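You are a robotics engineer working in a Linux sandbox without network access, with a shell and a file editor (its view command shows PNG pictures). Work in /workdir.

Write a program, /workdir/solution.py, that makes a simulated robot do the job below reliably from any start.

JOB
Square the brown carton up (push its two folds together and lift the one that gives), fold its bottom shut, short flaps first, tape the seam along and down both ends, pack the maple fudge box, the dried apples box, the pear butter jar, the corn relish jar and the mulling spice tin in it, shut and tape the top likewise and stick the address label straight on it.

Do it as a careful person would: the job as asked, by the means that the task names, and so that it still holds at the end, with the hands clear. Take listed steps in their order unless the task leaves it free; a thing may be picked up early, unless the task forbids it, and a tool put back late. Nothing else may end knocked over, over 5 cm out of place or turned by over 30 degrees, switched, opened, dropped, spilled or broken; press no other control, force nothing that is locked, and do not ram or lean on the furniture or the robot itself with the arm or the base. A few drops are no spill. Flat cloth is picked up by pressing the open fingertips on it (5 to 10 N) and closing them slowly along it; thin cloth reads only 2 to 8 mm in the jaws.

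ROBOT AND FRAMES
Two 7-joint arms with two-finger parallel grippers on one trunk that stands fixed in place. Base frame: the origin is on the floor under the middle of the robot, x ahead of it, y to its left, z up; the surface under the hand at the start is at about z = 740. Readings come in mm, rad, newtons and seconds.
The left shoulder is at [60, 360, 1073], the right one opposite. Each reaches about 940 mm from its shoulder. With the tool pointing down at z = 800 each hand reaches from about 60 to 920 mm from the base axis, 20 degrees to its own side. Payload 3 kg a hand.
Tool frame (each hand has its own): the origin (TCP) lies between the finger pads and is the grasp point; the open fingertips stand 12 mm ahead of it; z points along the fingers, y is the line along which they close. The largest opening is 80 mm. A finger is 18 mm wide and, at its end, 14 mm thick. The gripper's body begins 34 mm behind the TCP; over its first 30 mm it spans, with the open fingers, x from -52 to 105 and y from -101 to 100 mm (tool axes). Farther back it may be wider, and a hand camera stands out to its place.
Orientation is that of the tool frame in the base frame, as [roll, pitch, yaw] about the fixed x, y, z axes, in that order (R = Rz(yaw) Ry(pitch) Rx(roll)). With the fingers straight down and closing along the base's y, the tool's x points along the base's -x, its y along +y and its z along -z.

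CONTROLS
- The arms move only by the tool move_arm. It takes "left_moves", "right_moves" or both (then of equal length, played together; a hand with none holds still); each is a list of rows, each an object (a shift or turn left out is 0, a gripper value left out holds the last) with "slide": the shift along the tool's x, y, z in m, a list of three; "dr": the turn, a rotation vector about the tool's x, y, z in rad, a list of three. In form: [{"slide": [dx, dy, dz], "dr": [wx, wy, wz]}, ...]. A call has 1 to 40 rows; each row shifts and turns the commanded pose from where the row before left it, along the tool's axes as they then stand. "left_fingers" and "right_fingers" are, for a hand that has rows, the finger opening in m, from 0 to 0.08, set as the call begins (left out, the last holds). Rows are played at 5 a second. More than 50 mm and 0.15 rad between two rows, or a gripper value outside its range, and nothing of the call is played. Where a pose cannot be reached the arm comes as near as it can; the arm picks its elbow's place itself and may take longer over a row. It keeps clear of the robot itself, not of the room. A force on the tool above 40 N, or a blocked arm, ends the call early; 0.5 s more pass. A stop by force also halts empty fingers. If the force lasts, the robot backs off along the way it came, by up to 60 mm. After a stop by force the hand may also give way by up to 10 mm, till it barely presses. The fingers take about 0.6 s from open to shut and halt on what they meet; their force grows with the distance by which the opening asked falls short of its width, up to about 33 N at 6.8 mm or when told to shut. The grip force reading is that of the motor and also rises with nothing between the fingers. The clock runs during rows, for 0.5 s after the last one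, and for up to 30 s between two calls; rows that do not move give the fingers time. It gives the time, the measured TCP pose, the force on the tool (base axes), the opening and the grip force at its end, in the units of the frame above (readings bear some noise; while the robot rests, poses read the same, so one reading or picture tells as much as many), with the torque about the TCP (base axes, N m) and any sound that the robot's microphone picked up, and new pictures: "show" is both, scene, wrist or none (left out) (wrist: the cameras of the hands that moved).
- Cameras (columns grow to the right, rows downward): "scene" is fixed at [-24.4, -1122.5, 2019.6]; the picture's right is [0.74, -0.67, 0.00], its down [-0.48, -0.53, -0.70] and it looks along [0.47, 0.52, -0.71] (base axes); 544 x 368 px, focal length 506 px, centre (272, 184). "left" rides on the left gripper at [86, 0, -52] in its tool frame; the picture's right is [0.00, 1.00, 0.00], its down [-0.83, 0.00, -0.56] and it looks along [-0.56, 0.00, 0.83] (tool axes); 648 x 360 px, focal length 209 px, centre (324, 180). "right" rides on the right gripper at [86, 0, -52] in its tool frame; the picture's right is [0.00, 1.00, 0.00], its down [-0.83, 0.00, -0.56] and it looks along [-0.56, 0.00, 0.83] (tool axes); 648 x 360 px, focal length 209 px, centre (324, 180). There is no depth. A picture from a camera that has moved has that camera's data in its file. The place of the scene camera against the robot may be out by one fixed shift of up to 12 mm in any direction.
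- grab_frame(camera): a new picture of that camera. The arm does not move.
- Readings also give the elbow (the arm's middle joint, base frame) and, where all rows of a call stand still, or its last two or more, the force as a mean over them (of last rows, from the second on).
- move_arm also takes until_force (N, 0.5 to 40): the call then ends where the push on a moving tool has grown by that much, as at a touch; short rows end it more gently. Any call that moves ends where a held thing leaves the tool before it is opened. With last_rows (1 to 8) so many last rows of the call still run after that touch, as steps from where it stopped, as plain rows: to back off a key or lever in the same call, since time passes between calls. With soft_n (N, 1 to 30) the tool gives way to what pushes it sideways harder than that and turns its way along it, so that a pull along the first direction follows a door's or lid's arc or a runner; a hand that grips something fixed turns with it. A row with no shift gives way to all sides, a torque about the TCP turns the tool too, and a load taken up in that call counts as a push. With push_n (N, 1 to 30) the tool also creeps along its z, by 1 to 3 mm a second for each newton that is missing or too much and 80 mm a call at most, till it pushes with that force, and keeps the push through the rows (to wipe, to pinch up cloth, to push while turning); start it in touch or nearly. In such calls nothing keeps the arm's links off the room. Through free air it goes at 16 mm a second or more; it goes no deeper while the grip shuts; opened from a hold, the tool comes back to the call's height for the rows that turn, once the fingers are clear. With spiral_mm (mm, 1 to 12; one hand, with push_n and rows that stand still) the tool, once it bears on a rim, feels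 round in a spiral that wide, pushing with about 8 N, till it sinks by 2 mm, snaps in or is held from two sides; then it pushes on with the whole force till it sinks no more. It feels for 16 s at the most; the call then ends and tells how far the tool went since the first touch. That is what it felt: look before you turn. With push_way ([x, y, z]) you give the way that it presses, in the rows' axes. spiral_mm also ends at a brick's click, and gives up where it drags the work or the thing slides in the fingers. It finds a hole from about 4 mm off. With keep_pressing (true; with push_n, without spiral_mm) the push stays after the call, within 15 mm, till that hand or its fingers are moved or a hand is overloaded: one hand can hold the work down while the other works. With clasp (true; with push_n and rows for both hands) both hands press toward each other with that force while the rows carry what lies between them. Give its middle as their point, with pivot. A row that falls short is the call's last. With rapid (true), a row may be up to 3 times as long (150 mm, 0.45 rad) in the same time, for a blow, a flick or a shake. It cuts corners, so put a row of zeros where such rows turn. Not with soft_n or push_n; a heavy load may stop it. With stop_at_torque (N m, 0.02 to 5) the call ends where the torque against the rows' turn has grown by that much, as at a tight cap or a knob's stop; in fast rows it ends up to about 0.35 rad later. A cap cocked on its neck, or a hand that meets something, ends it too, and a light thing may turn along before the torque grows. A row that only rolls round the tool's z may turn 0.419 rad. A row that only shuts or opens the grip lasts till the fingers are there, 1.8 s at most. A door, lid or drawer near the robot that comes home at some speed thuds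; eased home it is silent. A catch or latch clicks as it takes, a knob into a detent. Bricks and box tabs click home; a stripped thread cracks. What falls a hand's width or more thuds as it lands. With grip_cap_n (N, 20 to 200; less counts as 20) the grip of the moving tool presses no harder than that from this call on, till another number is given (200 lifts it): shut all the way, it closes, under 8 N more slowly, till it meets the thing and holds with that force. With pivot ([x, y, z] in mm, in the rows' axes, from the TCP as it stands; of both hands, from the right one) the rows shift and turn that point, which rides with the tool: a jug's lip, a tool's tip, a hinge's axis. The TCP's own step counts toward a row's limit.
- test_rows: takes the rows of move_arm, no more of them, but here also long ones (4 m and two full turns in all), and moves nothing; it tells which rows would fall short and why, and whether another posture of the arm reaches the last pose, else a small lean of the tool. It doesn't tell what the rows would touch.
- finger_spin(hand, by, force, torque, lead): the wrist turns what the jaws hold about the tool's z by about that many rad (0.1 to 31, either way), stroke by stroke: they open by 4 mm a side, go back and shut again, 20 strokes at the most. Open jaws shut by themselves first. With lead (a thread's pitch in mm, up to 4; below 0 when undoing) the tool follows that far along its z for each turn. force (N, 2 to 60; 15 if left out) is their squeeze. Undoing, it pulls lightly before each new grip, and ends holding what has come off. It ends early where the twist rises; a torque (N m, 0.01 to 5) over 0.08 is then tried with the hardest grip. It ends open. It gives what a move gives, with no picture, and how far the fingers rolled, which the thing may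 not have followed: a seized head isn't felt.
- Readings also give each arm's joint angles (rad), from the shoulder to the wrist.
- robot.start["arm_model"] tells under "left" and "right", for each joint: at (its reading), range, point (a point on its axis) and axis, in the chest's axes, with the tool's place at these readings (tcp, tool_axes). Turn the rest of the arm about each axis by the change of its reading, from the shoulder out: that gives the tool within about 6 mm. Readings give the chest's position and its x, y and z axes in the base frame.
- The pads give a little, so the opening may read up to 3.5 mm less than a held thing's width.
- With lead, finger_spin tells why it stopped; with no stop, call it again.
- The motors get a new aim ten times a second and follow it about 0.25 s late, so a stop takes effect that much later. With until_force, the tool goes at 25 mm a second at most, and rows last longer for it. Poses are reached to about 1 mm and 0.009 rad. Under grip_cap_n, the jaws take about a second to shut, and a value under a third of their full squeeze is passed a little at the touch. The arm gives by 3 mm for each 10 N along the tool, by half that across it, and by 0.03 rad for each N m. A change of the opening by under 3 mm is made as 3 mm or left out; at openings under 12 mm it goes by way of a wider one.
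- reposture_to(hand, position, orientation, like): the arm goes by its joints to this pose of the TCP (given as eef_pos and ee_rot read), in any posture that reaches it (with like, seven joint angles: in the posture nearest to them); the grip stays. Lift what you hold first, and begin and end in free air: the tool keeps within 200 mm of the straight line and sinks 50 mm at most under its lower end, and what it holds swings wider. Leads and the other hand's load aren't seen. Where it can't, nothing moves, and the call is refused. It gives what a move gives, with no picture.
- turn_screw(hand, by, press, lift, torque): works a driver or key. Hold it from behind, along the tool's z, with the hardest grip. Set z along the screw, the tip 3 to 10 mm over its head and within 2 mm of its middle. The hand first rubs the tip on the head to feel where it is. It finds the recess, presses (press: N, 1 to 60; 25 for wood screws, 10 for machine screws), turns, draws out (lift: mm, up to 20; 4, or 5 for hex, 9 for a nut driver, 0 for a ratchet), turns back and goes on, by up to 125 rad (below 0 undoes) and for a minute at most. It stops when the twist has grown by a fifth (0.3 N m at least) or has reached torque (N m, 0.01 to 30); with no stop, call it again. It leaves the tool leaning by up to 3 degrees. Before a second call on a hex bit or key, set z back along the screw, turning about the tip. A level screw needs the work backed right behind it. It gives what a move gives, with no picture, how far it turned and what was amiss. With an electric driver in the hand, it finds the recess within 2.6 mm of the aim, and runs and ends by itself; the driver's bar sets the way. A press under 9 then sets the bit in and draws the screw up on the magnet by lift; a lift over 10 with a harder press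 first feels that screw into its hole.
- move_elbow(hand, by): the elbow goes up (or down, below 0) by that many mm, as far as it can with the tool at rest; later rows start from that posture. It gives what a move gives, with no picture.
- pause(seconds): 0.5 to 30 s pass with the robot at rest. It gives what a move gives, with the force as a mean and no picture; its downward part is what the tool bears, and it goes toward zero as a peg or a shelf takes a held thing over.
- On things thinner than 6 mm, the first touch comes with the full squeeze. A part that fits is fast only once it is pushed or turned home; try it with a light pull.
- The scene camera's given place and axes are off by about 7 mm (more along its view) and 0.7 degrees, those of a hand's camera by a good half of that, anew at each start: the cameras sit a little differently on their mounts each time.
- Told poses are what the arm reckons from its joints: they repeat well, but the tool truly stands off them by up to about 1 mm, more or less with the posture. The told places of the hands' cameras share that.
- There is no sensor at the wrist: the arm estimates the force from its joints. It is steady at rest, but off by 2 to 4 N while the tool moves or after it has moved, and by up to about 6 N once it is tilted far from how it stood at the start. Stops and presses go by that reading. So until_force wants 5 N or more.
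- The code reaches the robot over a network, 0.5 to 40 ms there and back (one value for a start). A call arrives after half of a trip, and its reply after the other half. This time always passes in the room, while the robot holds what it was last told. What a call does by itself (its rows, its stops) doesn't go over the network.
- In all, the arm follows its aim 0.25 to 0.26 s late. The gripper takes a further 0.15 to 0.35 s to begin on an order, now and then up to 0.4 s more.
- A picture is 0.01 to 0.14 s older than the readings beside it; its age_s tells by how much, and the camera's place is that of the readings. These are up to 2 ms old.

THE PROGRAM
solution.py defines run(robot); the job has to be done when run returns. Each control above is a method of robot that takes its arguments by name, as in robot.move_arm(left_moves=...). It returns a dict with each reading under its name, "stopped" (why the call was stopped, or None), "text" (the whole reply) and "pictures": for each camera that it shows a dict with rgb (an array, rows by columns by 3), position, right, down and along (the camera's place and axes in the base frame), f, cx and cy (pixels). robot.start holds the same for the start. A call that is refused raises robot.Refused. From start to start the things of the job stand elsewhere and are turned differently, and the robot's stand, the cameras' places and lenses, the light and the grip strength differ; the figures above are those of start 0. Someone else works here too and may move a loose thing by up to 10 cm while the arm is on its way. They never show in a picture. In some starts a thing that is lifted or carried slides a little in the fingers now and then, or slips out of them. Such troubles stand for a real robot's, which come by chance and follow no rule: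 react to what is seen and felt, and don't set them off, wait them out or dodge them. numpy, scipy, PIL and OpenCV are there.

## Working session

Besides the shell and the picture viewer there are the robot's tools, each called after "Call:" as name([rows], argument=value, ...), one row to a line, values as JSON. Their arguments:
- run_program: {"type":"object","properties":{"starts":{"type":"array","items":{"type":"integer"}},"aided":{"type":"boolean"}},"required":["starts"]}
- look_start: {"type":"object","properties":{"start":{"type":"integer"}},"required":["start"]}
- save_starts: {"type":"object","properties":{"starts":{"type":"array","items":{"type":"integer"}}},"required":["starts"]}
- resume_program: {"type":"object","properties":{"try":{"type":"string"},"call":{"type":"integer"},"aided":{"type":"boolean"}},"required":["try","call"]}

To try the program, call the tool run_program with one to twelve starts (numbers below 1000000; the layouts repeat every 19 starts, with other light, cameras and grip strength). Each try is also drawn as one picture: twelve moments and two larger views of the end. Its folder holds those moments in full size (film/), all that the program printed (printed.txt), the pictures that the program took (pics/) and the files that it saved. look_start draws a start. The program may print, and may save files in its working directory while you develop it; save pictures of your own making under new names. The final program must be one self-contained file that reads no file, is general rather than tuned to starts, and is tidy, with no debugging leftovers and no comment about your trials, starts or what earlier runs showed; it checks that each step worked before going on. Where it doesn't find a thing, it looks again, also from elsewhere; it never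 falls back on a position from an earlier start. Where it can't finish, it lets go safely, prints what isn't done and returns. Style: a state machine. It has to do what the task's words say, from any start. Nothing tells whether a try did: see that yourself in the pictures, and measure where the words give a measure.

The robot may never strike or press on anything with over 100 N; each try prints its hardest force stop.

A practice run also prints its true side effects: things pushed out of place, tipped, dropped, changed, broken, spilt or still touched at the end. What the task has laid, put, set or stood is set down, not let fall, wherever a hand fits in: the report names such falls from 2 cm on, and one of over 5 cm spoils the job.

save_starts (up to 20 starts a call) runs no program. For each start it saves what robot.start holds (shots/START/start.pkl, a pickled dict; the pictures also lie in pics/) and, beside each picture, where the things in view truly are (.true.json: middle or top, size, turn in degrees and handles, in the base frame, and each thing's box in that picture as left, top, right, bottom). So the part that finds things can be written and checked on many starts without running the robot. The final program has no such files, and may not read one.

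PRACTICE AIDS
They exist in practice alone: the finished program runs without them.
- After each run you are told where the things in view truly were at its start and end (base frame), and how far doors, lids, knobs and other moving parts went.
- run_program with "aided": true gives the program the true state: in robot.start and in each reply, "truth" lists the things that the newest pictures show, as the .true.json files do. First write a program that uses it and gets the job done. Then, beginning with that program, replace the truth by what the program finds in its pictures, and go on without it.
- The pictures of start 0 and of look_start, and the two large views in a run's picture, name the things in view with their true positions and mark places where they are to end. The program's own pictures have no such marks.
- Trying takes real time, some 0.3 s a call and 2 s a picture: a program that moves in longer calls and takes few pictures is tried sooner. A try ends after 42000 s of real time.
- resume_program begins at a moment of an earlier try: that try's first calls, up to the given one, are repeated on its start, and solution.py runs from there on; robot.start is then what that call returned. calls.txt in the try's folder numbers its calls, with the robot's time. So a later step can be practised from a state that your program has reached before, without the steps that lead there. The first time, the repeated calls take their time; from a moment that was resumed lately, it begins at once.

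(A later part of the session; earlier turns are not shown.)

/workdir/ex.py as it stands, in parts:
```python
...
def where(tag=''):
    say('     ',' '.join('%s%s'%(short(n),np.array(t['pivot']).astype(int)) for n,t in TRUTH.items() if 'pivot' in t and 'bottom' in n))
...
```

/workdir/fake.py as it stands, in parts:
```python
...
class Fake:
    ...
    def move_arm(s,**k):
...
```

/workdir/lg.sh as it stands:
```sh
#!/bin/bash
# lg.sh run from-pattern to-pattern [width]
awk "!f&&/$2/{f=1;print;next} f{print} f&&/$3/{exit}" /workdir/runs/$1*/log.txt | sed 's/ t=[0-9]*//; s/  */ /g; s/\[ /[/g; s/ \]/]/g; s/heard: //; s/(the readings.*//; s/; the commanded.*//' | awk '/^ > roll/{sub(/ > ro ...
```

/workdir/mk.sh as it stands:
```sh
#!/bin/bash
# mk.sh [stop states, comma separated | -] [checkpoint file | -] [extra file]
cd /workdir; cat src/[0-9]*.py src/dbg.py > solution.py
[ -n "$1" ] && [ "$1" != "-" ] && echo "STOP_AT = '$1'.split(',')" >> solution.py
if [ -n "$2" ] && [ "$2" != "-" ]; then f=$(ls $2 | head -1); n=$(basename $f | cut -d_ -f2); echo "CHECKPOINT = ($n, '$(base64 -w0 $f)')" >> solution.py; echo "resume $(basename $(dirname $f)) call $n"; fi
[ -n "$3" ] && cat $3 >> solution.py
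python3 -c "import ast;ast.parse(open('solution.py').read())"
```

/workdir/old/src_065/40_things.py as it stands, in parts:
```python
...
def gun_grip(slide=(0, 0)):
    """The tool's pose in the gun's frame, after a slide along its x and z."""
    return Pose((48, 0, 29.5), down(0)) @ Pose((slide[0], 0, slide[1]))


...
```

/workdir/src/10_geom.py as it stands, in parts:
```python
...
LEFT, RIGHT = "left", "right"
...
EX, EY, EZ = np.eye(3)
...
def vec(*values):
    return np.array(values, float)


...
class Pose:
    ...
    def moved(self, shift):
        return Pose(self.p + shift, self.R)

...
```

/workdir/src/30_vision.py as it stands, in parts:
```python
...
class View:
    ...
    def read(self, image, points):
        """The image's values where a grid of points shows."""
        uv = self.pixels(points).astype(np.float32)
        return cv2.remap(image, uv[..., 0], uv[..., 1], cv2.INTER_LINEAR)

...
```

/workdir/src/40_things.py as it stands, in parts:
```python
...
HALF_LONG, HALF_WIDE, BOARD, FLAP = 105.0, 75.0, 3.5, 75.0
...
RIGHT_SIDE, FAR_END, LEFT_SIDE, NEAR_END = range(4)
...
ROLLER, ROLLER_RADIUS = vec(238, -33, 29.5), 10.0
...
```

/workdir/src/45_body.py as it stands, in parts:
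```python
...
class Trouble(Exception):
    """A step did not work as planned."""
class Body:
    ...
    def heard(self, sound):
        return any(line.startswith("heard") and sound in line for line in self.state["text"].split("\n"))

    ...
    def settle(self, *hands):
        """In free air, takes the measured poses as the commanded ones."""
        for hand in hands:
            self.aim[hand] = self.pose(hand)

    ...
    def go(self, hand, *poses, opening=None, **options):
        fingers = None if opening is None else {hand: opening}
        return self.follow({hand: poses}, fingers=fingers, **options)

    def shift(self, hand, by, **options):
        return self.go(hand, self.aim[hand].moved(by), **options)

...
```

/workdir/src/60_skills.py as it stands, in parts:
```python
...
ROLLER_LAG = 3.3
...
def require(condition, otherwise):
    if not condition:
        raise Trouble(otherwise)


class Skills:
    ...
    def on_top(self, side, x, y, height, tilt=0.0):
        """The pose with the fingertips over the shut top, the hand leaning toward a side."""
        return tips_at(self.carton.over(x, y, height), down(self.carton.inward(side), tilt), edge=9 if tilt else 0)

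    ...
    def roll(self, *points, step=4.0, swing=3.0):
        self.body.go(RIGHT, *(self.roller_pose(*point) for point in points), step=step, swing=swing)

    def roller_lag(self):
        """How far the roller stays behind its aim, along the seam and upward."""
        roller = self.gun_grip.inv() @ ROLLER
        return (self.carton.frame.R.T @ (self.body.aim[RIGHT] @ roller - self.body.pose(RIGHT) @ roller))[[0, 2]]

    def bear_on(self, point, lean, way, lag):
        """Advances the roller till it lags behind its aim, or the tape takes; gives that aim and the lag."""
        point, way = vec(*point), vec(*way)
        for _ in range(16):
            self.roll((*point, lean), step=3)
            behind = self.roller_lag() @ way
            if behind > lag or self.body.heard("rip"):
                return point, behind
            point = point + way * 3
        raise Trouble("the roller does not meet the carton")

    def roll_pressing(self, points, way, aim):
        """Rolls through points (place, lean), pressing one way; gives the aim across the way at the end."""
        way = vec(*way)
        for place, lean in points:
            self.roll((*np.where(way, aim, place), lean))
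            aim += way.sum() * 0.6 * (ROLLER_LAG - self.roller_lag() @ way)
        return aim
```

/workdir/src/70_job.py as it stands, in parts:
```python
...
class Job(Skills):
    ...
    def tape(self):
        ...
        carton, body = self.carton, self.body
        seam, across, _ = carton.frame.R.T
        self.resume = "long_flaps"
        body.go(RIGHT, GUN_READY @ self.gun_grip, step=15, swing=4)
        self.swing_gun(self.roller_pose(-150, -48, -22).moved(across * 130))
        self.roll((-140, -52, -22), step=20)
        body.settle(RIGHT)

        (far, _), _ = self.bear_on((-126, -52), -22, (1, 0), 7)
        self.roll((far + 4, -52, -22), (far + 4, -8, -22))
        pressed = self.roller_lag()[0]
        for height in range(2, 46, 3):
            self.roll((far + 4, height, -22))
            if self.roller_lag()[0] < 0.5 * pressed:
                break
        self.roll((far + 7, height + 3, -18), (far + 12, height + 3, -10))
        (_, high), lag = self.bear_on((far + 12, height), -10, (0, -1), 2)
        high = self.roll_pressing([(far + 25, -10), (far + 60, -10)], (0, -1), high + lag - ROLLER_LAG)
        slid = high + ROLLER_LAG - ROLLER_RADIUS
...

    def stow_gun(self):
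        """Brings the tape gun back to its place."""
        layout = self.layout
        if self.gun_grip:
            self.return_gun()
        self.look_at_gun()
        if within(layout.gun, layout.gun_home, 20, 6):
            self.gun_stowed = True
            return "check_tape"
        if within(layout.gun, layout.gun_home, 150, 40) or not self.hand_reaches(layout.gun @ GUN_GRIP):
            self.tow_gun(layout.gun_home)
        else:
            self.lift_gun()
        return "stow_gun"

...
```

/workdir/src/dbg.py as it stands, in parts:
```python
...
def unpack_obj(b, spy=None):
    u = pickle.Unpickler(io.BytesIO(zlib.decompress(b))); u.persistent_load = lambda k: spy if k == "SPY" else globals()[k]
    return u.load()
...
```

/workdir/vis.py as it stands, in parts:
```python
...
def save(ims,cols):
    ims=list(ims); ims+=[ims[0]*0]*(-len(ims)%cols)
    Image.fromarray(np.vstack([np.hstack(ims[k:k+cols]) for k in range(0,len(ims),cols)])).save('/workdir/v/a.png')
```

View /workdir/runs/069_start46/film.png

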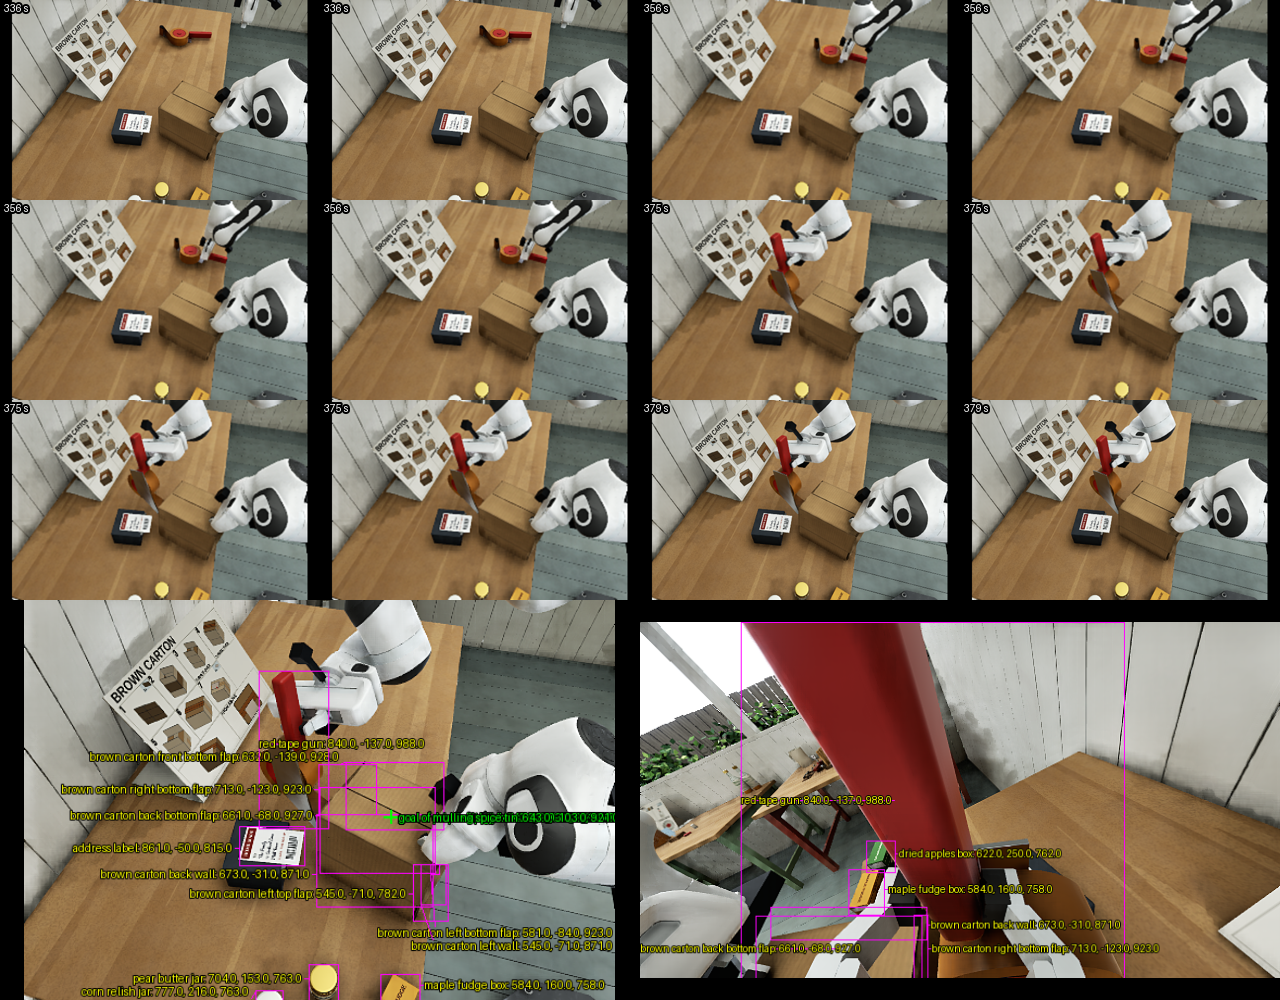

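```bash
cd /workdir; for d in 062_start42 062_start44 062_start46 065_start42 061_start9 054_start9; do echo $d; cat runs/$d/log.txt runs/$d/printed.txt 2>/dev/null | grep -m1 -B4 -A2 -w rip | sed 's/  */ /g' | cut -c1-170; done; echo; ./lg.sh 067_start46 '#25[1]' '#268' 150
```

```text
062_start42
 >#167 handle [8. 2.5] true [45.8 -0.2 -1.5] yaw-0 tilt75
 #168 t=372 R[ 875 -150 1041] e[-0.6 -0.5 1.4] F[ 2.8 -1.3 -2.3] w21.8 
 >#169 handle [18. -2.1] true [45.2 0.7 -1.2] yaw-1 tilt91
 #170 t=374 R[ 855 -147 1046] e[ 0.1 -0.2 -0.3] F[ 3.5 0. -4. ] w21.8 
 #171 t=375 R[ 853 -147 1045] e[ 1. -1.1 -0.7] F[ 6.8 -1.1 -3.7] w21.8 heard: rip
 #172 t=382 R[ 802 -128 1132] e[1.1 0.9 0.1] F[ 3.8 -0.1 -5.1] w21.8 heard: rip, rip
 >#173 handle [15. -0.4] true [45. 0.2 -0.7] yaw-2 tilt90
062_start44
 >#163 handle [5. 2.] true [45.6 -0.3 -1.2] yaw+2 tilt75
 #164 t=374 R[ 851 -233 1032] e[-1.8 0.6 -1.2] F[ 1.8 -0.8 -6.1] w22.1 
 >#165 handle [2. 2.2] true [45.5 -0. -1.7] yaw-7 tilt92
 #166 t=376 R[ 832 -228 1033] e[ 1.7 -1.6 0.4] F[ 7.8 -3.1 -6.5] w22.1 
 #167 t=383 R[ 786 -211 1123] e[ 3. -0.8 4.7] F[ 7.9 -1.6 3. ] w22.1 heard: rip, rip
 >#168 handle [-3.5 3.9] true [45.9 -0.5 -1.1] yaw-17 tilt92
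 #169 t=384 R[ 787 -211 1123] e[ 3.6 -0.9 11.7] F[10.1 -2.7 13.8] w22.1 
062_start46
 >#198 handle [4.5 1.4] true [47.1 -0.3 0.2] yaw+1 tilt75
 #199 t=433 R[ 879 -179 1042] e[0.6 0. 2.2] F[ 2.5 -0.2 -5.6] w22.0 
 >#200 handle [11.5 -1.1] true [46.3 -0.1 0.4] yaw-1 tilt91
 #201 t=436 R[ 857 -176 1044] e[ 0.3 -0.6 0.2] F[ 5.2 -2.1 -5.2] w22.0 
 #202 t=436 R[ 855 -175 1043] e[ 1.3 -1. -0.8] F[ 7.4 -2. -4.9] w22.0 heard: rip
 #203 t=443 R[ 804 -158 1129] e[ 0.5 -0.2 -0.2] F[ 3.8 -1. -4.5] w22.0 
 >#204 handle [11. -0.8] true [46.7 0.3 0.8] yaw-3 tilt91
065_start42
 #363 t=805 R[ 649 -520 1060] e[-0.9 -0.5 0.4] F[ 2.5 0.1 -3.9] w21.8 
 >#364 handle [11. 0.8] true [46.1 -0.3 -0.3] yaw-0 tilt75
 #365 t=813 R[ 870 -132 967] e[-1.8 0.6 0.9] F[ 3.4 -0.3 -3.9] w21.8 
 >#366 handle [19. -2.5] true [45.1 0.5 -0.1] yaw+0 tilt90
 #367 t=815 R[ 851 -131 972] e[ 0.2 -0.2 0. ] F[ 5.4 -1.2 -1.2] w21.8 heard: rip
 #368 t=816 R[ 849 -131 973] e[ 0.8 -1.1 0.9] F[ 8.4 -0.2 -2. ] w21.8 
 #369 t=823 R[ 798 -116 1059] e[ 0.5 -0. 0.9] F[ 2.5 -1.1 -3.4] w21.8 heard: rip, rip
061_start9
 >#174 handle [39.5 -1. ] true [45.6 -0. 0.7] yaw-1 tilt91
 #175 t=317 R[ 860 -141 1059] e[-0.3 0.4 0.4] F[-1.1 0.2 -5.2] w21.9 
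 #176 t=318 R[ 858 -141 1059] e[0.2 0.1 0.9] F[-0.4 0.5 -4.2] w21.9 
 #177 t=318 R[ 856 -140 1060] e[ 0.9 -0.4 1.3] F[ 1.1 -1.3 -4.2] w21.9 
 #178 t=319 R[ 853 -139 1060] e[ 0.7 -0.5 1.5] F[ 3.6 -2.4 -4.2] w22.1 heard: rip
 #179 t=326 R[ 800 -121 1146] e[1. 0.3 0.9] F[-1.7 0.5 -4.6] w21.9 
 >#180 handle [37. -0.1] true [44.8 -0.1 0.3] yaw-1 tilt90
054_start9
 #11 t=586 R[ 649 -521 1059] e[-0.7 -0.6 -1. ]/0.4 F[-2.9 1.7 -5.1] w21.9 
 #12 t=594 R[ 873 -168 967] e[-1.7 0.6 0.3]/0.5 F[-1.3 3.1 -3.8] w21.9 
 #13 picture right
 gun in hand [-44.7 17.1 -0.7]
 #14 t=596 R[ 853 -163 967] e[ 1.1 -0.9 0.5]/0.6 F[ 1.5 1.3 -5.1] w21.9 heard: rip
#14 bear [-117. -52.] [-119.8 -52.4] 2.8 [-1.1 -1.7 -5.1] 21.9
 #15 t=603 R[ 801 -148 1053] e[ 1. -0.9 0.8]/0.1 F[-0.4 -1. -4.2] w21.9 heard: rip, rip


 #251 R[748 -744 774] e[-0.2 -0.2 0.] F[0.8 0.7 -4.8] w22.0 
 (26 s)
== tape #251
 #252 R[646 -568 787] e[0.6 0.1 -0.5] F[1.3 1.1 -4.4] w22.0 
 #253 R[848 -294 1042] e[2.4 1.7 -3.5] F[2.8 -1.3 -6.3] w22.0 
 #254 R[883 -169 1038] e[2.7 0.4 -3.7] F[3.3 -1.2 -5.6] w22.0 > [-140 -52 -22] lag [1.6 3.1]
 #255 R[865 -164 1041] e[-0. 0.6 -0.5] F[3.4 -0.5 -5.2] w22.0 > [-124. -52. -22.] lag [-0.2 0.4]
 #256 R[863 -163 1041] e[0.6 0. -0.3] F[3. -0.2 -5.4] w22.0 > [-121. -52. -22.] lag [0.5 0.2]
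 #257 R[860 -162 1042] e[0.4 -0.3 0.2] F[5.9 -0.9 -5.] w22.0 > [-118. -52. -22.] lag [2.7 1.1]
 #258 R[858 -162 1042] e[1.3 -0.4 0.4] F[7.1 -1.2 -4.6] w22.1 > [-115. -52. -22.] lag [4.8 1.6]
 #259 R[855 -160 1042] e[1.2 -0.2 0.4] F[6.9 -2. -5.] w22.3 rip> [-112. -52. -22.] lag [4.7 1.7]
 #260 R[852 -160 1042] e[1.4 -0.5 0.8] F[8. -1.8 -4.3] w22.6 > [-109. -52. -22.] lag [5.4 1.5]
 #261 R[850 -158 1042] e[1.3 0. 0.6] F[8.7 -2.4 -4.4] w22.7 > [-106. -52. -22.] lag [5.1 1.7]
 #262 R[847 -157 1043] e[1.2 0.4 1.] F[8.2 -1.7 -4.2] w23.2 > [-103. -52. -22.] lag [5.2 1.5]
 #263 R[844 -156 1042] e[1.4 -0.1 0.5] F[8.3 -1.1 -5.] w23.4 > [-100. -52. -22.] lag [5.5 2.]
 #264 R[840 -155 1096] e[0.7 -0.2 0.5] F[7.2 -1.5 -5.4] w23.8 rip, rip> [-96.5 2. -22.] lag [5. 2.]
 #265 R[840 -155 1100] e[1.1 -0.2 0.1] F[6.2 -2.1 -4.7] w23.8 > [-96.5 6. -22.] lag [5. 2.2]
 #266 R[840 -155 1104] e[1.2 -0.2 0.6] F[6. -0.9 -3.7] w23.8 > [-96.5 10. -22.] lag [4.8 1.5]
 #267 R[839 -154 1110] e[-0.2 0.5 2.] F[4.7 -1.3 -1.5] w23.8 rip> [-96.5 14. -22.] lag [0.8 -1.3]
 #268 R[795 -139 1131] e[-0.2 0.7 -0.1] F[2.2 -0.6 -5.3] w22.0 
```

```bash
cd /workdir; ls runs/069_start46/film | tail -3; python3 - <<'E'
from PIL import Image
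import glob
fs=sorted(glob.glob('/workdir/runs/069_start46/film/*'))
print([ (f.split('/')[-1],Image.open(f).size) for f in fs[-4:]])
E
ls *.md notes* 2>/dev/null
```

```text
09_375s.png
10_379s.png
11_379s.png
[('08_375s.png', (640, 400)), ('09_375s.png', (640, 400)), ('10_379s.png', (640, 400)), ('11_379s.png', (640, 400))]
```

```bash
cd /workdir; python3 - <<'E'
def sub(f,a,b):
    s=open(f).read(); assert s.count(a)==1,(f,a,s.count(a)); open(f,'w').write(s.replace(a,b))
sub('src/70_job.py','''        (far, _), _ = self.bear_on((-126, -52), -22, (1, 0), 7)
        self.roll((far + 4, -52, -22), (far + 4, -8, -22))
''','''        (far, _), _ = self.bear_on((-126, -52), -22, (1, 0), 3)
        far += 3
        for h in range(-52, -7, 4): self.roll((far + 4, h, -22))
''')
E
./mk.sh flip,recover 'runs/069_start46/ck_157_tape.bin'
```

```text
resume 069_start46 call 157
```

Call:
resume_program(try="069_start46", call=157, aided=true)

```text
start 46: the program ran to its end; ended at 438 s after 54 calls; force stops 0; side effects: parcel gun is still touched; picture: runs/070_start46/film.png
truly, at the start (base frame, mm): brown carton middle [672.0, -370.0, 742.0], turned -81.0 degrees; maple fudge box middle [706.0, -142.0, 758.0], turned -126.0 degrees; brown carton inside top [623.0, -378.0, 818.0], turned -81.0 degrees; dried apples box middle [745.0, -26.0, 762.0], turned -31.0 degrees; pear butter jar middle [604.0, -150.0, 763.0], turned -89.0 degrees; corn relish jar middle [607.0, -72.0, 763.0], turned 130.0 degrees; mulling spice tin middle [659.0, 67.0, 760.0], turned 158.0 degrees; address label middle [861.0, -50.0, 815.0], turned -81.0 degrees; brown carton left bottom flap middle [579.0, -355.0, 748.0], turned to 0.0 degrees (shut 90.0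, open 0.0); brown carton front bottom flap middle [579.0, -385.0, 742.0], turned to 0.0 degrees (shut 90.0, open 0.0); brown carton back bottom flap middle [603.0, -533.0, 751.0], turned to 0.0 degrees (shut 90.0, open 0.0); brown carton left wall middle [667.0, -340.0, 748.0], turned to 2.0 degrees (shut 90.0, open 0.0); brown carton back wall middle [696.0, -518.0, 751.0], turned to 178.0 degrees (shut 90.0, open 0.0); brown carton left top flap middle [756.0, -326.0, 748.0], turned to 0.0 degrees (shut 90.0, open 0.0); brown carton front top flap middle [765.0, -355.0, 742.0], turned to 0.0 degrees (shut 90.0, open 0.0); brown carton back top flap middle [788.0, -503.0, 751.0], turned to 0.0 degrees (shut 90.0, open 0.0)
truly, at the end (base frame, mm): brown carton middle [368.0, -78.0, 52.0], turned -111.0 degrees; maple fudge box middle [584.0, 160.0, 758.0], turned -107.0 degrees; pear butter jar middle [704.0, 153.0, 763.0], turned -155.0 degrees; corn relish jar middle [777.0, 216.0, 763.0], turned 63.0 degrees; mulling spice tin middle [696.0, 224.0, 760.0], turned 91.0 degrees; address label middle [861.0, -50.0, 815.0], turned -81.0 degrees; red tape gun middle [463.0, -42.0, 978.0], turned -21.0 degrees; label feeder middle [887.0, -46.0, 777.0], turned -81.0 degrees
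truly, parts that move: brown carton left bottom flap turns from 90 (shut) to 0 (open) degrees: 0 at the start, 0 to 90 on the way, 90 at the end; brown carton front bottom flap turns from 90 (shut) to 0 (open) degrees: 0 at the start, 0 to 89 on the way, 89 at the end; brown carton back bottom flap turns from 90 (shut) to 0 (open) degrees: 0 at the start, 0 to 90.3 on the way, 90.3 at the end; brown carton left wall turns from 90 (shut) to 0 (open) degrees: 2 at the start, 2 to 87.5 on the way, 87.4 at the end; brown carton back wall turns from 90 (shut) to 0 (open) degrees: 178 at the start, 92.5 to 178 on the way, 92.6 at the end; brown carton left top flap turns from 90 (shut) to 0 (open) degrees: 0 at the start, 0 to 0 on the way, 0 at the end; brown carton front top flap turns from 90 (shut) to 0 (open) degrees: 0 at the start, 0 to 0.5 on the way, 0.2 at the end; brown carton back top flap turns from 90 (shut) to 0 (open) degrees: 0 at the start, 0 to 0 on the way, 0 at the end
tape: the roller does not meet the carton
ended #211 t=438
```

```bash
cd /workdir; ./lg.sh 070_start46 '#16[1]' '== flip' 170
```

```text
 #161 R[869 -159 1043] e[-0.6 0.1 0.3] F[1.5 0.6 -4.4] w22.0 > [-126. -52. -22.] lag [0.2 0.1] M0.07
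 #162 R[867 -158 1043] e[-0.1 -0.7 0.6] F[2.7 -0.3 -4.8] w22.0 > [-123. -52. -22.] lag [1. -0.1] M0.14
 #163 R[864 -158 1043] e[-0.2 -0.8 0.7] F[2.7 -0.4 -4.7] w22.0 > [-120. -52. -22.] lag [1. -0.2] M0.10
 #164 R[862 -157 1043] e[0.3 -1.2 1.1] F[4.5 -1.4 -5.3] w22.0 > [-117. -52. -22.] lag [2.8 0.1] M0.38
 #165 R[860 -157 1043] e[1. -1.6 0.6] F[7. -2.2 -4.9] w22.1 rip> [-114. -52. -22.] lag [4.6 1.3] M0.71
 #166 R[854 -155 1043] e[2.1 -2.4 0.9] F[8.6 -2.9 -6.] w22.4 > [-107. -52. -22.] lag [7.3 1.9] M0.95
 #167 R[853 -156 1046] e[1.3 -2.7 0.] F[8.3 -2.5 -7.1] w22.6 > [-107. -48. -22.] lag [6.5 2.7] M1.02
 #168 R[853 -155 1050] e[1.2 -2.6 0.1] F[6.9 -2. -6.1] w22.6 > [-107. -44. -22.] lag [6.1 2.4] M0.89
 #169 R[853 -155 1054] e[1.1 -2.6 0.2] F[7.2 -1.6 -6.2] w22.6 > [-107. -40. -22.] lag [6. 2.2] M0.94
 #170 R[854 -155 1058] e[1.7 -1.9 0.2] F[7.5 -1.2 -5.1] w22.6 > [-107. -36. -22.] lag [5.7 1.8] M0.89
 #171 R[853 -155 1063] e[0.9 -2.1 0.3] F[7.2 -1.1 -5.4] w22.6 rip> [-107. -32. -22.] lag [5.7 2.1] M0.93
 #172 R[853 -155 1067] e[1.5 -2. 0.3] F[6.9 -0.7 -5.9] w22.6 > [-107. -28. -22.] lag [5.6 1.7] M0.85
 #173 R[853 -155 1070] e[1. -1.9 0.1] F[7.7 -1.2 -6.4] w22.6 > [-107. -24. -22.] lag [5.4 2.1] M0.87
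 #174 R[852 -155 1074] e[0.4 -1.9 -0.3] F[7. -1.1 -6.7] w22.6 > [-107. -20. -22.] lag [5.1 2.8] M0.94
 #175 R[853 -155 1078] e[0.8 -2.2 -0.7] F[6.8 -1.1 -6.3] w22.6 > [-107. -16. -22.] lag [5.3 2.9] M0.80
 #176 R[853 -155 1083] e[1.2 -2. 0.3] F[7.1 -1.2 -5.4] w22.6 rip> [-107. -12. -22.] lag [5.5 1.8] M0.74
 #177 R[852 -155 1086] e[0.4 -2.2 -0.2] F[6.5 -1.8 -5.4] w22.6 > [-107. -8. -22.] lag [4.9 2.4] M0.85
 #178 R[853 -155 1097] e[1.3 -2.1 1.] F[5.9 -1.8 -3.5] w22.6 > [-107. 2. -22.] lag [4.6 0.5] M0.71
 #179 R[852 -154 1101] e[0.3 -1.3 1.8] F[3.9 -1.5 -2.5] w22.6 rip> [-107. 5. -22.] lag [1.5 -1.4] M0.26
 #180 R[811 -141 1122] e[1.3 -1.9 1.9] F[8. -2.3 -2.5] w22.6 > [-99. 8. -10.] lag [6. -0.4] M0.84
 #181 R[811 -141 1120] e[1.5 -2.4 2.7] F[8.2 -1.7 -1.9] w22.7 > [-99. 5. -10.] lag [7. -1.] M0.93
 #182 R[811 -141 1119] e[1.7 -2.2 5.2] F[8.8 -2.4 2.8] w22.7 > [-99. 2. -10.] lag [7.3 -3.4] M0.84
 #183 R[800 -137 1123] e[2.7 -1.9 8.6] F[13.3 -1.6 7.3] w23.6 > [-86. 2.1 -10.] lag [11.8 -5.5] M1.45
 #184 R[765 -126 1116] e[1.5 -2.7 1.] F[10.1 -1.7 -5.5] w28.1 rip> [-51. 3.4 -10.] lag [10.3 1.7] M1.28
 #185 R[721 -114 1114] e[3.5 -5.6 1.8] F[15.6 -5.9 -4.2] w33.8 > [-3.3 6.7 -10.] lag [19.1 2.5] M2.51
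 #186 L[559 -85 969] e[-0. 0.4 -0.5] F[1.2 -0.4 -2.7] w80.0 snap, thud
 #187 L[584 55 969] e[0.2 0.8 0.1] F[-0.9 -2.9 -2.1] w20.2 
 #188 L[640 -31 954] e[0.1 0. -0.4] F[1.1 -2.6 -5.1] w20.2 
 #189 L[640 -31 935] e[0.2 0.2 -0.2] F[0. -3.5 -2.3] w20.2 
 #190 R[647 -86 1121] e[-0.2 -0.3 0.1] F[2.4 -0.8 -4.9] w22.0 > [38.7 6.7 0.] lag [0.7 0.2] M-0.04
 #191 R[598 -70 1122] e[-0. -0.6 0.8] F[3.9 -0.6 -5.6] w22.0 > [63.7 4.6 8.] lag [0.4 -0.7] M0.01
 #192 R[561 -57 1120] e[0.4 0.4 0.2] F[3. -1. -5.1] w22.0 > [83.7 3.1 14.] lag [-0.1 -0.1] M-0.23
 #193 R[526 -45 1116] e[0.4 0.2 0.5] F[2.1 -0.5 -5.6] w22.0 > [100.7 1.1 20.] lag [0.9 -0.5] M-0.19
 #194 R[401 -4 1048] e[0. 0.5 0.3] F[2.8 -0.4 -4.7] w22.0 
 #195 R[360 10 966] e[1.2 0.5 0.6] F[2.8 -0.6 -5.7] w22.0 > [125.7 -9. 86.] lag [0.9 -0.2] M-0.36
 #196 R[362 8 964] e[-0.3 0.1 -0.6] F[3.1 0.2 -4.9] w22.0 > [121.7 -9. 86.] lag [-0.2 -0.3] M-0.26
 #197 R[366 7 964] e[0.1 0.2 -1.] F[3.7 0. -4.6] w22.0 > [118.7 -9. 86.] lag [0.2 0.3] M-0.38
 #198 R[368 7 965] e[-0.4 0.7 -0.3] F[2.9 0.3 -4.6] w22.0 > [115.7 -9. 86.] lag [-0.5 -0.6] M-0.34
 #199 R[371 6 964] e[-0.5 1.1 -0.6] F[3.3 -0.1 -4.8] w22.0 > [112.7 -9. 86.] lag [-0.6 -0.3] M-0.30
 #200 R[373 4 965] e[-0.8 -0. -0.1] F[3.1 -0.4 -4.7] w22.0 > [109.7 -9. 86.] lag [-0.6 -0.8] M-0.24
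 #201 R[377 4 965] e[-0.3 0.8 0.3] F[2. -0.4 -5.3] w22.0 > [106.7 -9. 86.] lag [-0.4 -1.2] M-0.32
 #202 R[380 3 965] e[-0. 0.7 0.1] F[2.7 -0.6 -5.8] w22.0 > [103.7 -9. 86.] lag [-0.1 -1.] M-0.28
 #203 R[382 2 965] e[-0.2 0.8 0.3] F[2.5 -0.8 -6.1] w22.0 > [100.7 -9. 86.] lag [-0.3 -1.2] M-0.20
 #204 R[385 1 965] e[-0.3 0.1 -0.2] F[2.6 -1.2 -6.1] w22.0 > [97.7 -9. 86.] lag [-0.2 -0.7] M-0.32
 #205 R[388 0 965] e[-0.2 0.8 0.3] F[2.4 -1.5 -6.1] w22.0 > [94.7 -9. 86.] lag [-0.3 -1.2] M-0.34
 #206 R[392 -1 964] e[0.4 0.6 -0.5] F[2.5 -1.8 -6.2] w22.0 > [91.7 -9. 86.] lag [0.3 -0.4] M-0.38
 #207 R[394 -1 965] e[-0.5 1.1 0.] F[2. -1.5 -6.6] w22.0 > [88.7 -9. 86.] lag [-0.6 -0.9] M-0.43
 #208 R[396 -2 965] e[-0.3 0.9 -0.3] F[1.9 -1.9 -6.3] w22.0 > [85.7 -9. 86.] lag [-0.4 -0.6] M-0.46
 #209 R[399 -3 965] e[-0.3 0.8 0.1] F[2.2 -2.4 -5.5] w22.0 > [82.7 -9. 86.] lag [-0.4 -1.] M-0.43
 #210 R[402 -4 964] e[-0.4 0.7 -0.5] F[2. -1.7 -5.5] w22.0 > [79.7 -9. 86.] lag [-0.5 -0.2] M-0.35
 #211 R[406 -6 965] e[0.1 0.5 0.3] F[2.4 -1.3 -4.8] w22.0 > [76.7 -9. 86.] lag [0.1 -1.2] M-0.30
 (160 s)
```

```bash
cd /workdir; grep -ho 'grasp_force[^,]*' -r runs/*/printed.txt | sort | uniq -c | head; python3 - <<'E'
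exec(open('/workdir/rv.py').read())
import glob
for d in sorted(glob.glob('/workdir/runs/06[2-7]*')):
    best=0
    for f in glob.glob(d+'/ck_*'):
        try: j=unpack_obj(open(f,'rb').read())
        except Exception as e: continue
        best=max(best,j.body.state['right_grasp_force'],j.body.state['left_grasp_force'])
    print(d[-11:],best,end='; ')
E
```

```text
      1 grasp_force: 0.0
      1 grasp_force: 25.6
062_start38 0.1; 062_start39 0.2; 062_start40 0.2; 062_start41 0.1; 062_start42 20.1; 062_start43 0; 062_start44 30.3; 062_start45 0.1; 062_start46 17.8; 062_start48 24.4; 062_start49 0.1; 062_start50 0.2; 063_start42 17.1; 064_start42 0.2; 065_start42 0.1; 066_start40 0; 067_start42 34.9; 067_start46 26.5; 067_start48 32.0; 
```

```bash
cd /workdir; python3 - <<'E'
def sub(f,a,b):
    s=open(f).read(); assert s.count(a)==1,(f,a,s.count(a)); open(f,'w').write(s.replace(a,b))
s=open('src/60_skills.py').read()
s=s[:s.index('    def bear_on(')]+'''    def bear_on(self, point, lean, way, lag):
        """Advances the roller till it lags behind its aim; gives where it stands along the way."""
        point, way = vec(*point), vec(*way)
        for _ in range(12):
            self.roll((*point, lean), step=3)
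            behind = self.roller_lag() @ way
            if behind > lag:
                return (point @ way - behind) * way.sum()
            point = point + way * 3
        raise Trouble("the roller does not meet the carton")

    def climb(self, x, heights, lean, lag):
        """Raises the roller till it no longer lags along the seam; gives that height."""
        for height in heights:
            self.roll((x, height, lean))
            if self.roller_lag()[0] < lag:
                return height
        raise Trouble("the roller does not get over the edge")

    def roll_pressing(self, points, way, surface):
        """Rolls through points (place, lean) on a surface that lies this way; gives where it was last felt."""
        way = vec(*way)
        for place, lean in points:
            self.roll((*np.where(way, surface + way * ROLLER_LAG, place), lean), step=5)
            lag = self.roller_lag()
            require(lag @ (way[::-1] * (-1, 1)) < 7, "the roller is caught")
            surface += way.sum() * 0.6 * (ROLLER_LAG - lag @ way)
        return surface
'''
open('src/60_skills.py','w').write(s)
s=open('src/70_job.py').read()
a=s.index('        (far, _), _ = self.bear_on((-126'); b=s.index('    def stow_gun')
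s=s[:a]+'''        far = self.bear_on((-126, -52), -22, (1, 0), 3)
        for push in (9, 13, 17, 21):
            self.roll((far + push, -52, -22))
            if self.roller_lag()[0] > 6:
                break
        self.roll((far + push, -8, -22))
        height = self.climb(far + push, range(2, 46, 3), -22, 0.5 * self.roller_lag()[0])
        self.roll((far + push, height + 6, -18))
        height = self.climb(far + 18, range(height + 8, height + 24, 4), -10, 3.5)
        top = self.bear_on((far + 18, height - 3), -10, (0, -1), 2)
        top = self.roll_pressing([(far + 28, -10), (far + 60, -10)], (0, -1), top)
        slid = top - ROLLER_RADIUS
        self.gun_grip = self.gun_grip.moved(-EX * slid)
        far += 0.37 * slid
        top = self.roll_pressing([(far + 115, -10)], (0, -1), ROLLER_RADIUS)

        body.shift(LEFT, EZ * 35 + seam * 20, step=8)
        body.settle(LEFT)
        body.shift(LEFT, seam * 20 - across * 140, opening=20)
        body.go(LEFT, *(self.on_top(LEFT_SIDE, 30, *key, 55) for key in ((-110, 40), (-62, 12))), step=30)
        body.go(LEFT, self.on_top(LEFT_SIDE, 30, -62, -7, 55), step=4)

        near = far + 2 * (HALF_LONG + BOARD + ROLLER_RADIUS)
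        top = self.roll_pressing([(near - 80, 0), (near - 55, 8), (near - 35, 14), (near - 20, 20)], (0, -1), top)
        self.roll((near - 6, top - ROLLER_LAG, 30), (near + 5, 2, 45), (near + 7, -6, 65), (near + 7, -8, 86))
        body.settle(RIGHT)
        near = self.bear_on((near + 3, -8), 86, (-1, 0), 2)
        near = self.roll_pressing([(-12, 86), (-22, 86), (-38, 86), (-56, 86)], (-1, 0), near)
        self.roll((near - 6, -56, 55))
        for lean in (44, 39, 35, 31, 27):
            self.roll((near - 6 + (44 - lean) * 0.3, -56, lean), swing=2)
            if body.heard("snap"):
                return "stow_gun"
        raise Trouble("the tape has not been cut")

'''+s[b:]
open('src/70_job.py','w').write(s)
E
cat > solution.py <<'E'
def run(robot):
    r = robot.move_arm(left_moves=[{}]*8, right_moves=[{}]*8, left_fingers=0.0, right_fingers=0.0)
    r = robot.move_arm(left_moves=[{}]*2, right_moves=[{}]*2, left_fingers=0.08, right_fingers=0.08)
    print(r["left_grasp_force"], r["right_grasp_force"], r["right_width"])
E
./mk.sh flip,recover 'runs/069_start46/ck_157_tape.bin'
```

```text
resume 069_start46 call 157
```

Call:
resume_program(try="069_start46", call=157, aided=true)

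```text
start 46: the program ran to its end; ended at 363 s after 2 calls; force stops 0; side effects: parcel back bottom is still touched; parcel front bottom is still touched; picture: runs/071_start46/film.png
truly, at the start (base frame, mm): brown carton middle [672.0, -370.0, 742.0], turned -81.0 degrees; maple fudge box middle [706.0, -142.0, 758.0], turned -126.0 degrees; brown carton inside top [623.0, -378.0, 818.0], turned -81.0 degrees; dried apples box middle [745.0, -26.0, 762.0], turned -31.0 degrees; pear butter jar middle [604.0, -150.0, 763.0], turned -89.0 degrees; corn relish jar middle [607.0, -72.0, 763.0], turned 130.0 degrees; mulling spice tin middle [659.0, 67.0, 760.0], turned 158.0 degrees; address label middle [861.0, -50.0, 815.0], turned -81.0 degrees; brown carton left bottom flap middle [579.0, -355.0, 748.0], turned to 0.0 degrees (shut 90.0, open 0.0); brown carton front bottom flap middle [579.0, -385.0, 742.0], turned to 0.0 degrees (shut 90.0, open 0.0); brown carton back bottom flap middle [603.0, -533.0, 751.0], turned to 0.0 degrees (shut 90.0, open 0.0); brown carton left wall middle [667.0, -340.0, 748.0], turned to 2.0 degrees (shut 90.0, open 0.0); brown carton back wall middle [696.0, -518.0, 751.0], turned to 178.0 degrees (shut 90.0, open 0.0); brown carton left top flap middle [756.0, -326.0, 748.0], turned to 0.0 degrees (shut 90.0, open 0.0); brown carton front top flap middle [765.0, -355.0, 742.0], turned to 0.0 degrees (shut 90.0, open 0.0); brown carton back top flap middle [788.0, -503.0, 751.0], turned to 0.0 degrees (shut 90.0, open 0.0)
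truly, at the end (base frame, mm): brown carton middle [620.0, -176.0, 871.0], turned -18.0 degrees; maple fudge box middle [584.0, 160.0, 758.0], turned -107.0 degrees; brown carton inside top [643.0, -103.0, 921.0], turned -18.0 degrees; dried apples box middle [622.0, 250.0, 762.0], turned -107.0 degrees; pear butter jar middle [704.0, 153.0, 763.0], turned -155.0 degrees; corn relish jar middle [777.0, 216.0, 763.0], turned 63.0 degrees; mulling spice tin middle [696.0, 224.0, 760.0], turned 91.0 degrees; address label middle [861.0, -50.0, 815.0], turned -81.0 degrees; brown carton left bottom flap middle [580.0, -84.0, 924.0], turned to 89.4 degrees (shut 90.0, open 0.0); brown carton front bottom flap middle [631.0, -140.0, 936.0], turned to 76.7 degrees (shut 90.0, open 0.0); brown carton left wall middle [545.0, -71.0, 871.0], turned to 87.4 degrees (shut 90.0, open 0.0); brown carton back bottom flap middle [661.0, -68.0, 931.0], turned to 84.7 degrees (shut 90.0, open 0.0); brown carton back wall middle [673.0, -32.0, 871.0], turned to 92.6 degrees (shut 90.0, open 0.0); brown carton right bottom flap middle [712.0, -123.0, 924.0], turned to 89.6 degrees (shut 90.0, open 0.0); brown carton left top flap middle [545.0, -71.0, 782.0], turned to 0.0 degrees (shut 90.0, open 0.0); brown carton right wall middle [748.0, -136.0, 871.0], turned to 87.4 degrees (shut 90.0, open 0.0)
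truly, parts that move: brown carton left bottom flap turns from 90 (shut) to 0 (open) degrees: 0 at the start, 0 to 89.7 on the way, 89.4 at the end; brown carton front bottom flap turns from 90 (shut) to 0 (open) degrees: 0 at the start, 0 to 89 on the way, 76.7 at the end; brown carton back bottom flap turns from 90 (shut) to 0 (open) degrees: 0 at the start, 0 to 90 on the way, 84.7 at the end; brown carton left wall turns from 90 (shut) to 0 (open) degrees: 2 at the start, 2 to 87.4 on the way, 87.4 at the end; brown carton back wall turns from 90 (shut) to 0 (open) degrees: 178 at the start, 92.6 to 178 on the way, 92.6 at the end; brown carton left top flap turns from 90 (shut) to 0 (open) degrees: 0 at the start, 0 to 0 on the way, 0 at the end; brown carton front top flap turns from 90 (shut) to 0 (open) degrees: 0 at the start, 0 to 0 on the way, 0 at the end; brown carton back top flap turns from 90 (shut) to 0 (open) degrees: 0 at the start, 0 to 1 on the way, 1 at the end
tape: a move was cut short: stopped in row 33 (right hand): the held thing left the tool; the commanded pose is now the measured one
ended #159 t=363
```

```bash
cd /workdir; ./lg.sh 071_start46 '#16[1]' '== flip' 170
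```

```text
(no output)
```

View /workdir/runs/071_start46/film.png

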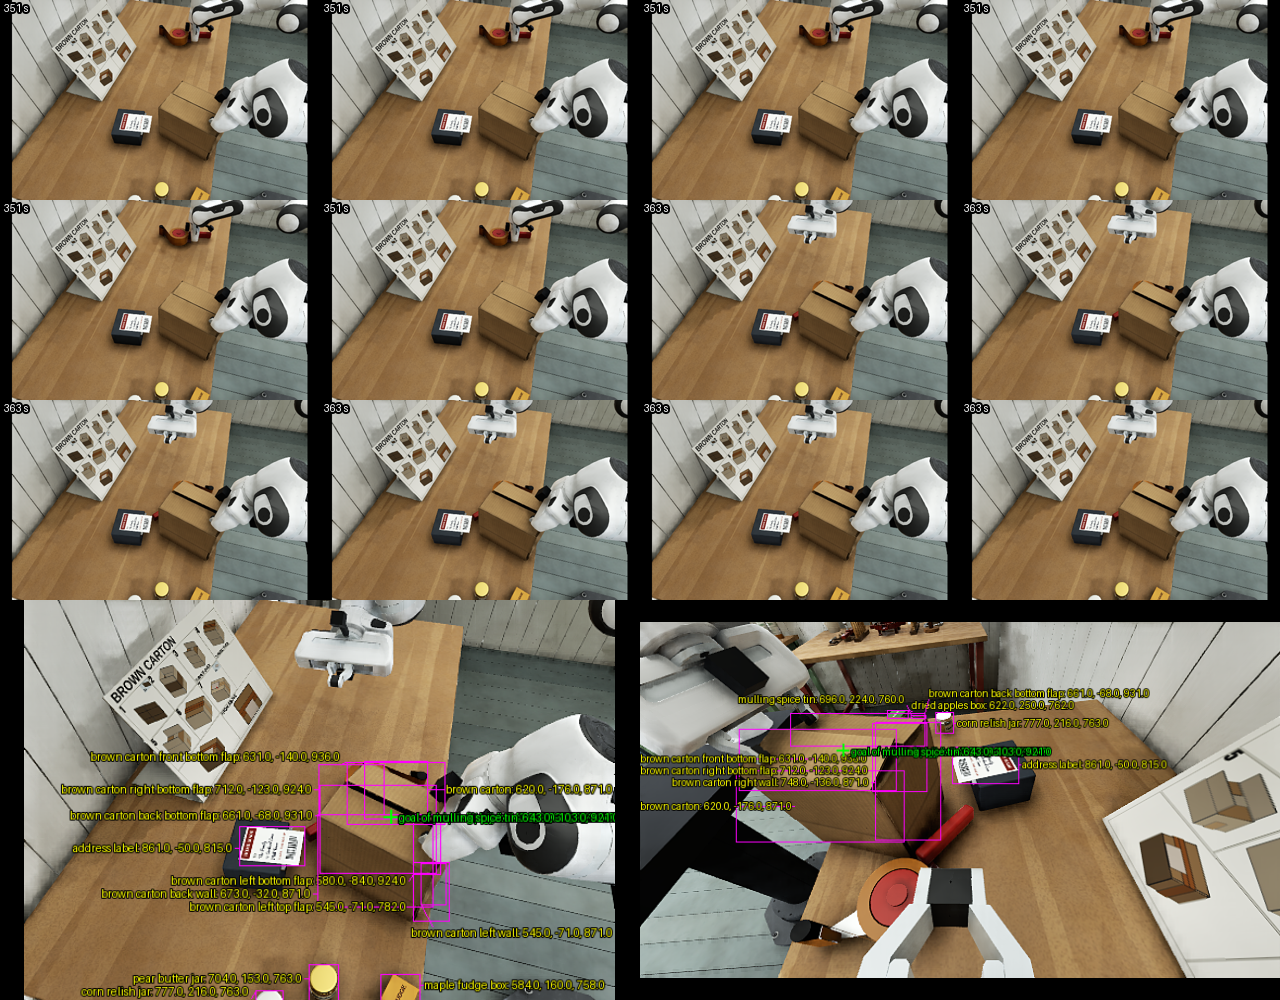

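```bash
cd /workdir; cat runs/071_start46/log.txt | cut -c1-250; grep -l "left the tool" runs/*/log.txt runs/*/printed.txt | tr '\n' ' '
```

```text
== tape #157 t=0
  #158 t=356 R[ 644 -567  788] e[-0.6  0.6  0.3] F[ 0.7  0.  -5.4] w22.0 
  #159 t=363 R[ 812 -345  996] e[-39.7 -54.9 -50. ] F[ 3.2  0.3 -0.4] w0.0 stopped in row 33 (right hand): the held thing left the tool; the commanded pose is now the measured one
   (27 s)
runs/060_start9/log.txt runs/061_start9/log.txt runs/062_start38/log.txt runs/062_start39/log.txt runs/071_start46/log.txt runs/060_start9/printed.txt runs/061_start9/printed.txt runs/062_start38/printed.txt runs/062_start39/printed.txt runs/071_start46/printed.txt 
```

```bash
cd /workdir; for d in 060_start9 061_start9 062_start38 062_start39; do echo $d; grep -B4 -m1 "left the tool" runs/$d/log.txt | sed 's/  */ /g; s/(right hand).*//; s/(left hand).*//' | cut -c1-150; done; python3 - <<'E'
from PIL import Image
import glob
ims=[]
for d in ('060_start9','061_start9'):
    im=Image.open('/workdir/runs/%s/film.png'%d); ims.append(im.crop((0,600,1280,1000)))
o=Image.new('RGB',(1280,800)); o.paste(ims[0],(0,0)); o.paste(ims[1],(0,400)); o.save('/workdir/v/b.png')
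E
```

```text
060_start9
 #226 t=404 R[ 730 -615 770] e[ 0. -0.2 0.3] F[-0.7 0.4 0.9] w21.9 
 >#227 handle [-2. -8.6 -2.2] true [44.9 -0.2 1. ] yaw-0 tilt0
 #228 t=406 R[ 730 -615 800] e[-0.2 -0. 0. ] F[-1.7 -2.2 -5.5] w21.9 
 >#229 handle [-0.9 -8.9 -1.9] true [45.8 -0.1 0.8] yaw-0 tilt0
 #230 t=410 R[ 688 -564 962] e[ 38.4 -44.3 -98. ] F[-0.4 -0.2 0.7] w0.0 heard: thud | stopped in row 14 
061_start9
 #197 t=374 L[637 -1 977] e[-0.6 -0.7 0.1] F[ 1.2 1. -2. ] w19.9 
 #198 t=378 L[ 519 329 1060] e[-0.8 -0.7 0.5] F[0.1 0. 0.9] w80.1 
 #199 t=383 repose L[ 520 330 1060] e[ 0.9 0.7 -0.4] F[ 1.1 -1. 0.6] w80.1 
 #200 t=388 R[ 820 -130 1216] e[1.6 0.5 1.3] F[-0.8 -0.4 -3.4] w22.1 
 #201 t=392 R[ 692 -423 1100] e[41.9 96.6 40.3] F[-1.9 1.1 0.3] w0.0 heard: thud | stopped in row 19 
062_start38
 >#46 see_good maple [731. -40.8] true [-1. -0.3 18. ] yaw+0 tilt0 sc0.78 0.4s
 #47 t=100 L[731 -40 767] e[-0.1 0.3 0.9] F[ 0. -0.6 2.3] w62.9 
 #48 t=102 L[731 -41 767] e[0. 0.1 0.6] F[-0.9 1.4 2.9] w46.1 
 #49 t=103 L[730 -40 791] e[-0.5 0.5 -0.4] F[ 0.4 1.9 -0.1] w46.1 
 #50 t=106 L[634 116 828] e[ 37.3 -59. -0.3] F[-0.8 -0.2 0.2] w33.6 stopped in row 13 
062_start39
 >#39 see_good corn [ 791.1 -104.4] true [-2.1 -0.6 23. ] yaw+3 tilt0 sc0.17 0.3s
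 #40 t=86 L[ 791 -104 777] e[0.3 0.4 0. ] F[-2. 1.9 0.6] w62.7 
 #41 t=88 L[ 791 -104 777] e[ 0.3 0.3 -0.2] F[-2. 1.8 0.3] w46.9 
 #42 t=89 L[ 791 -104 801] e[ 0. 0. -0.6] F[-1.3 -0.2 -1.9] w46.9 
 #43 t=90 L[776 -76 839] e[ 180.9 -343.8 -0.1] F[-2.9 -0.2 0.2] w25.6 stopped in row 4 
```

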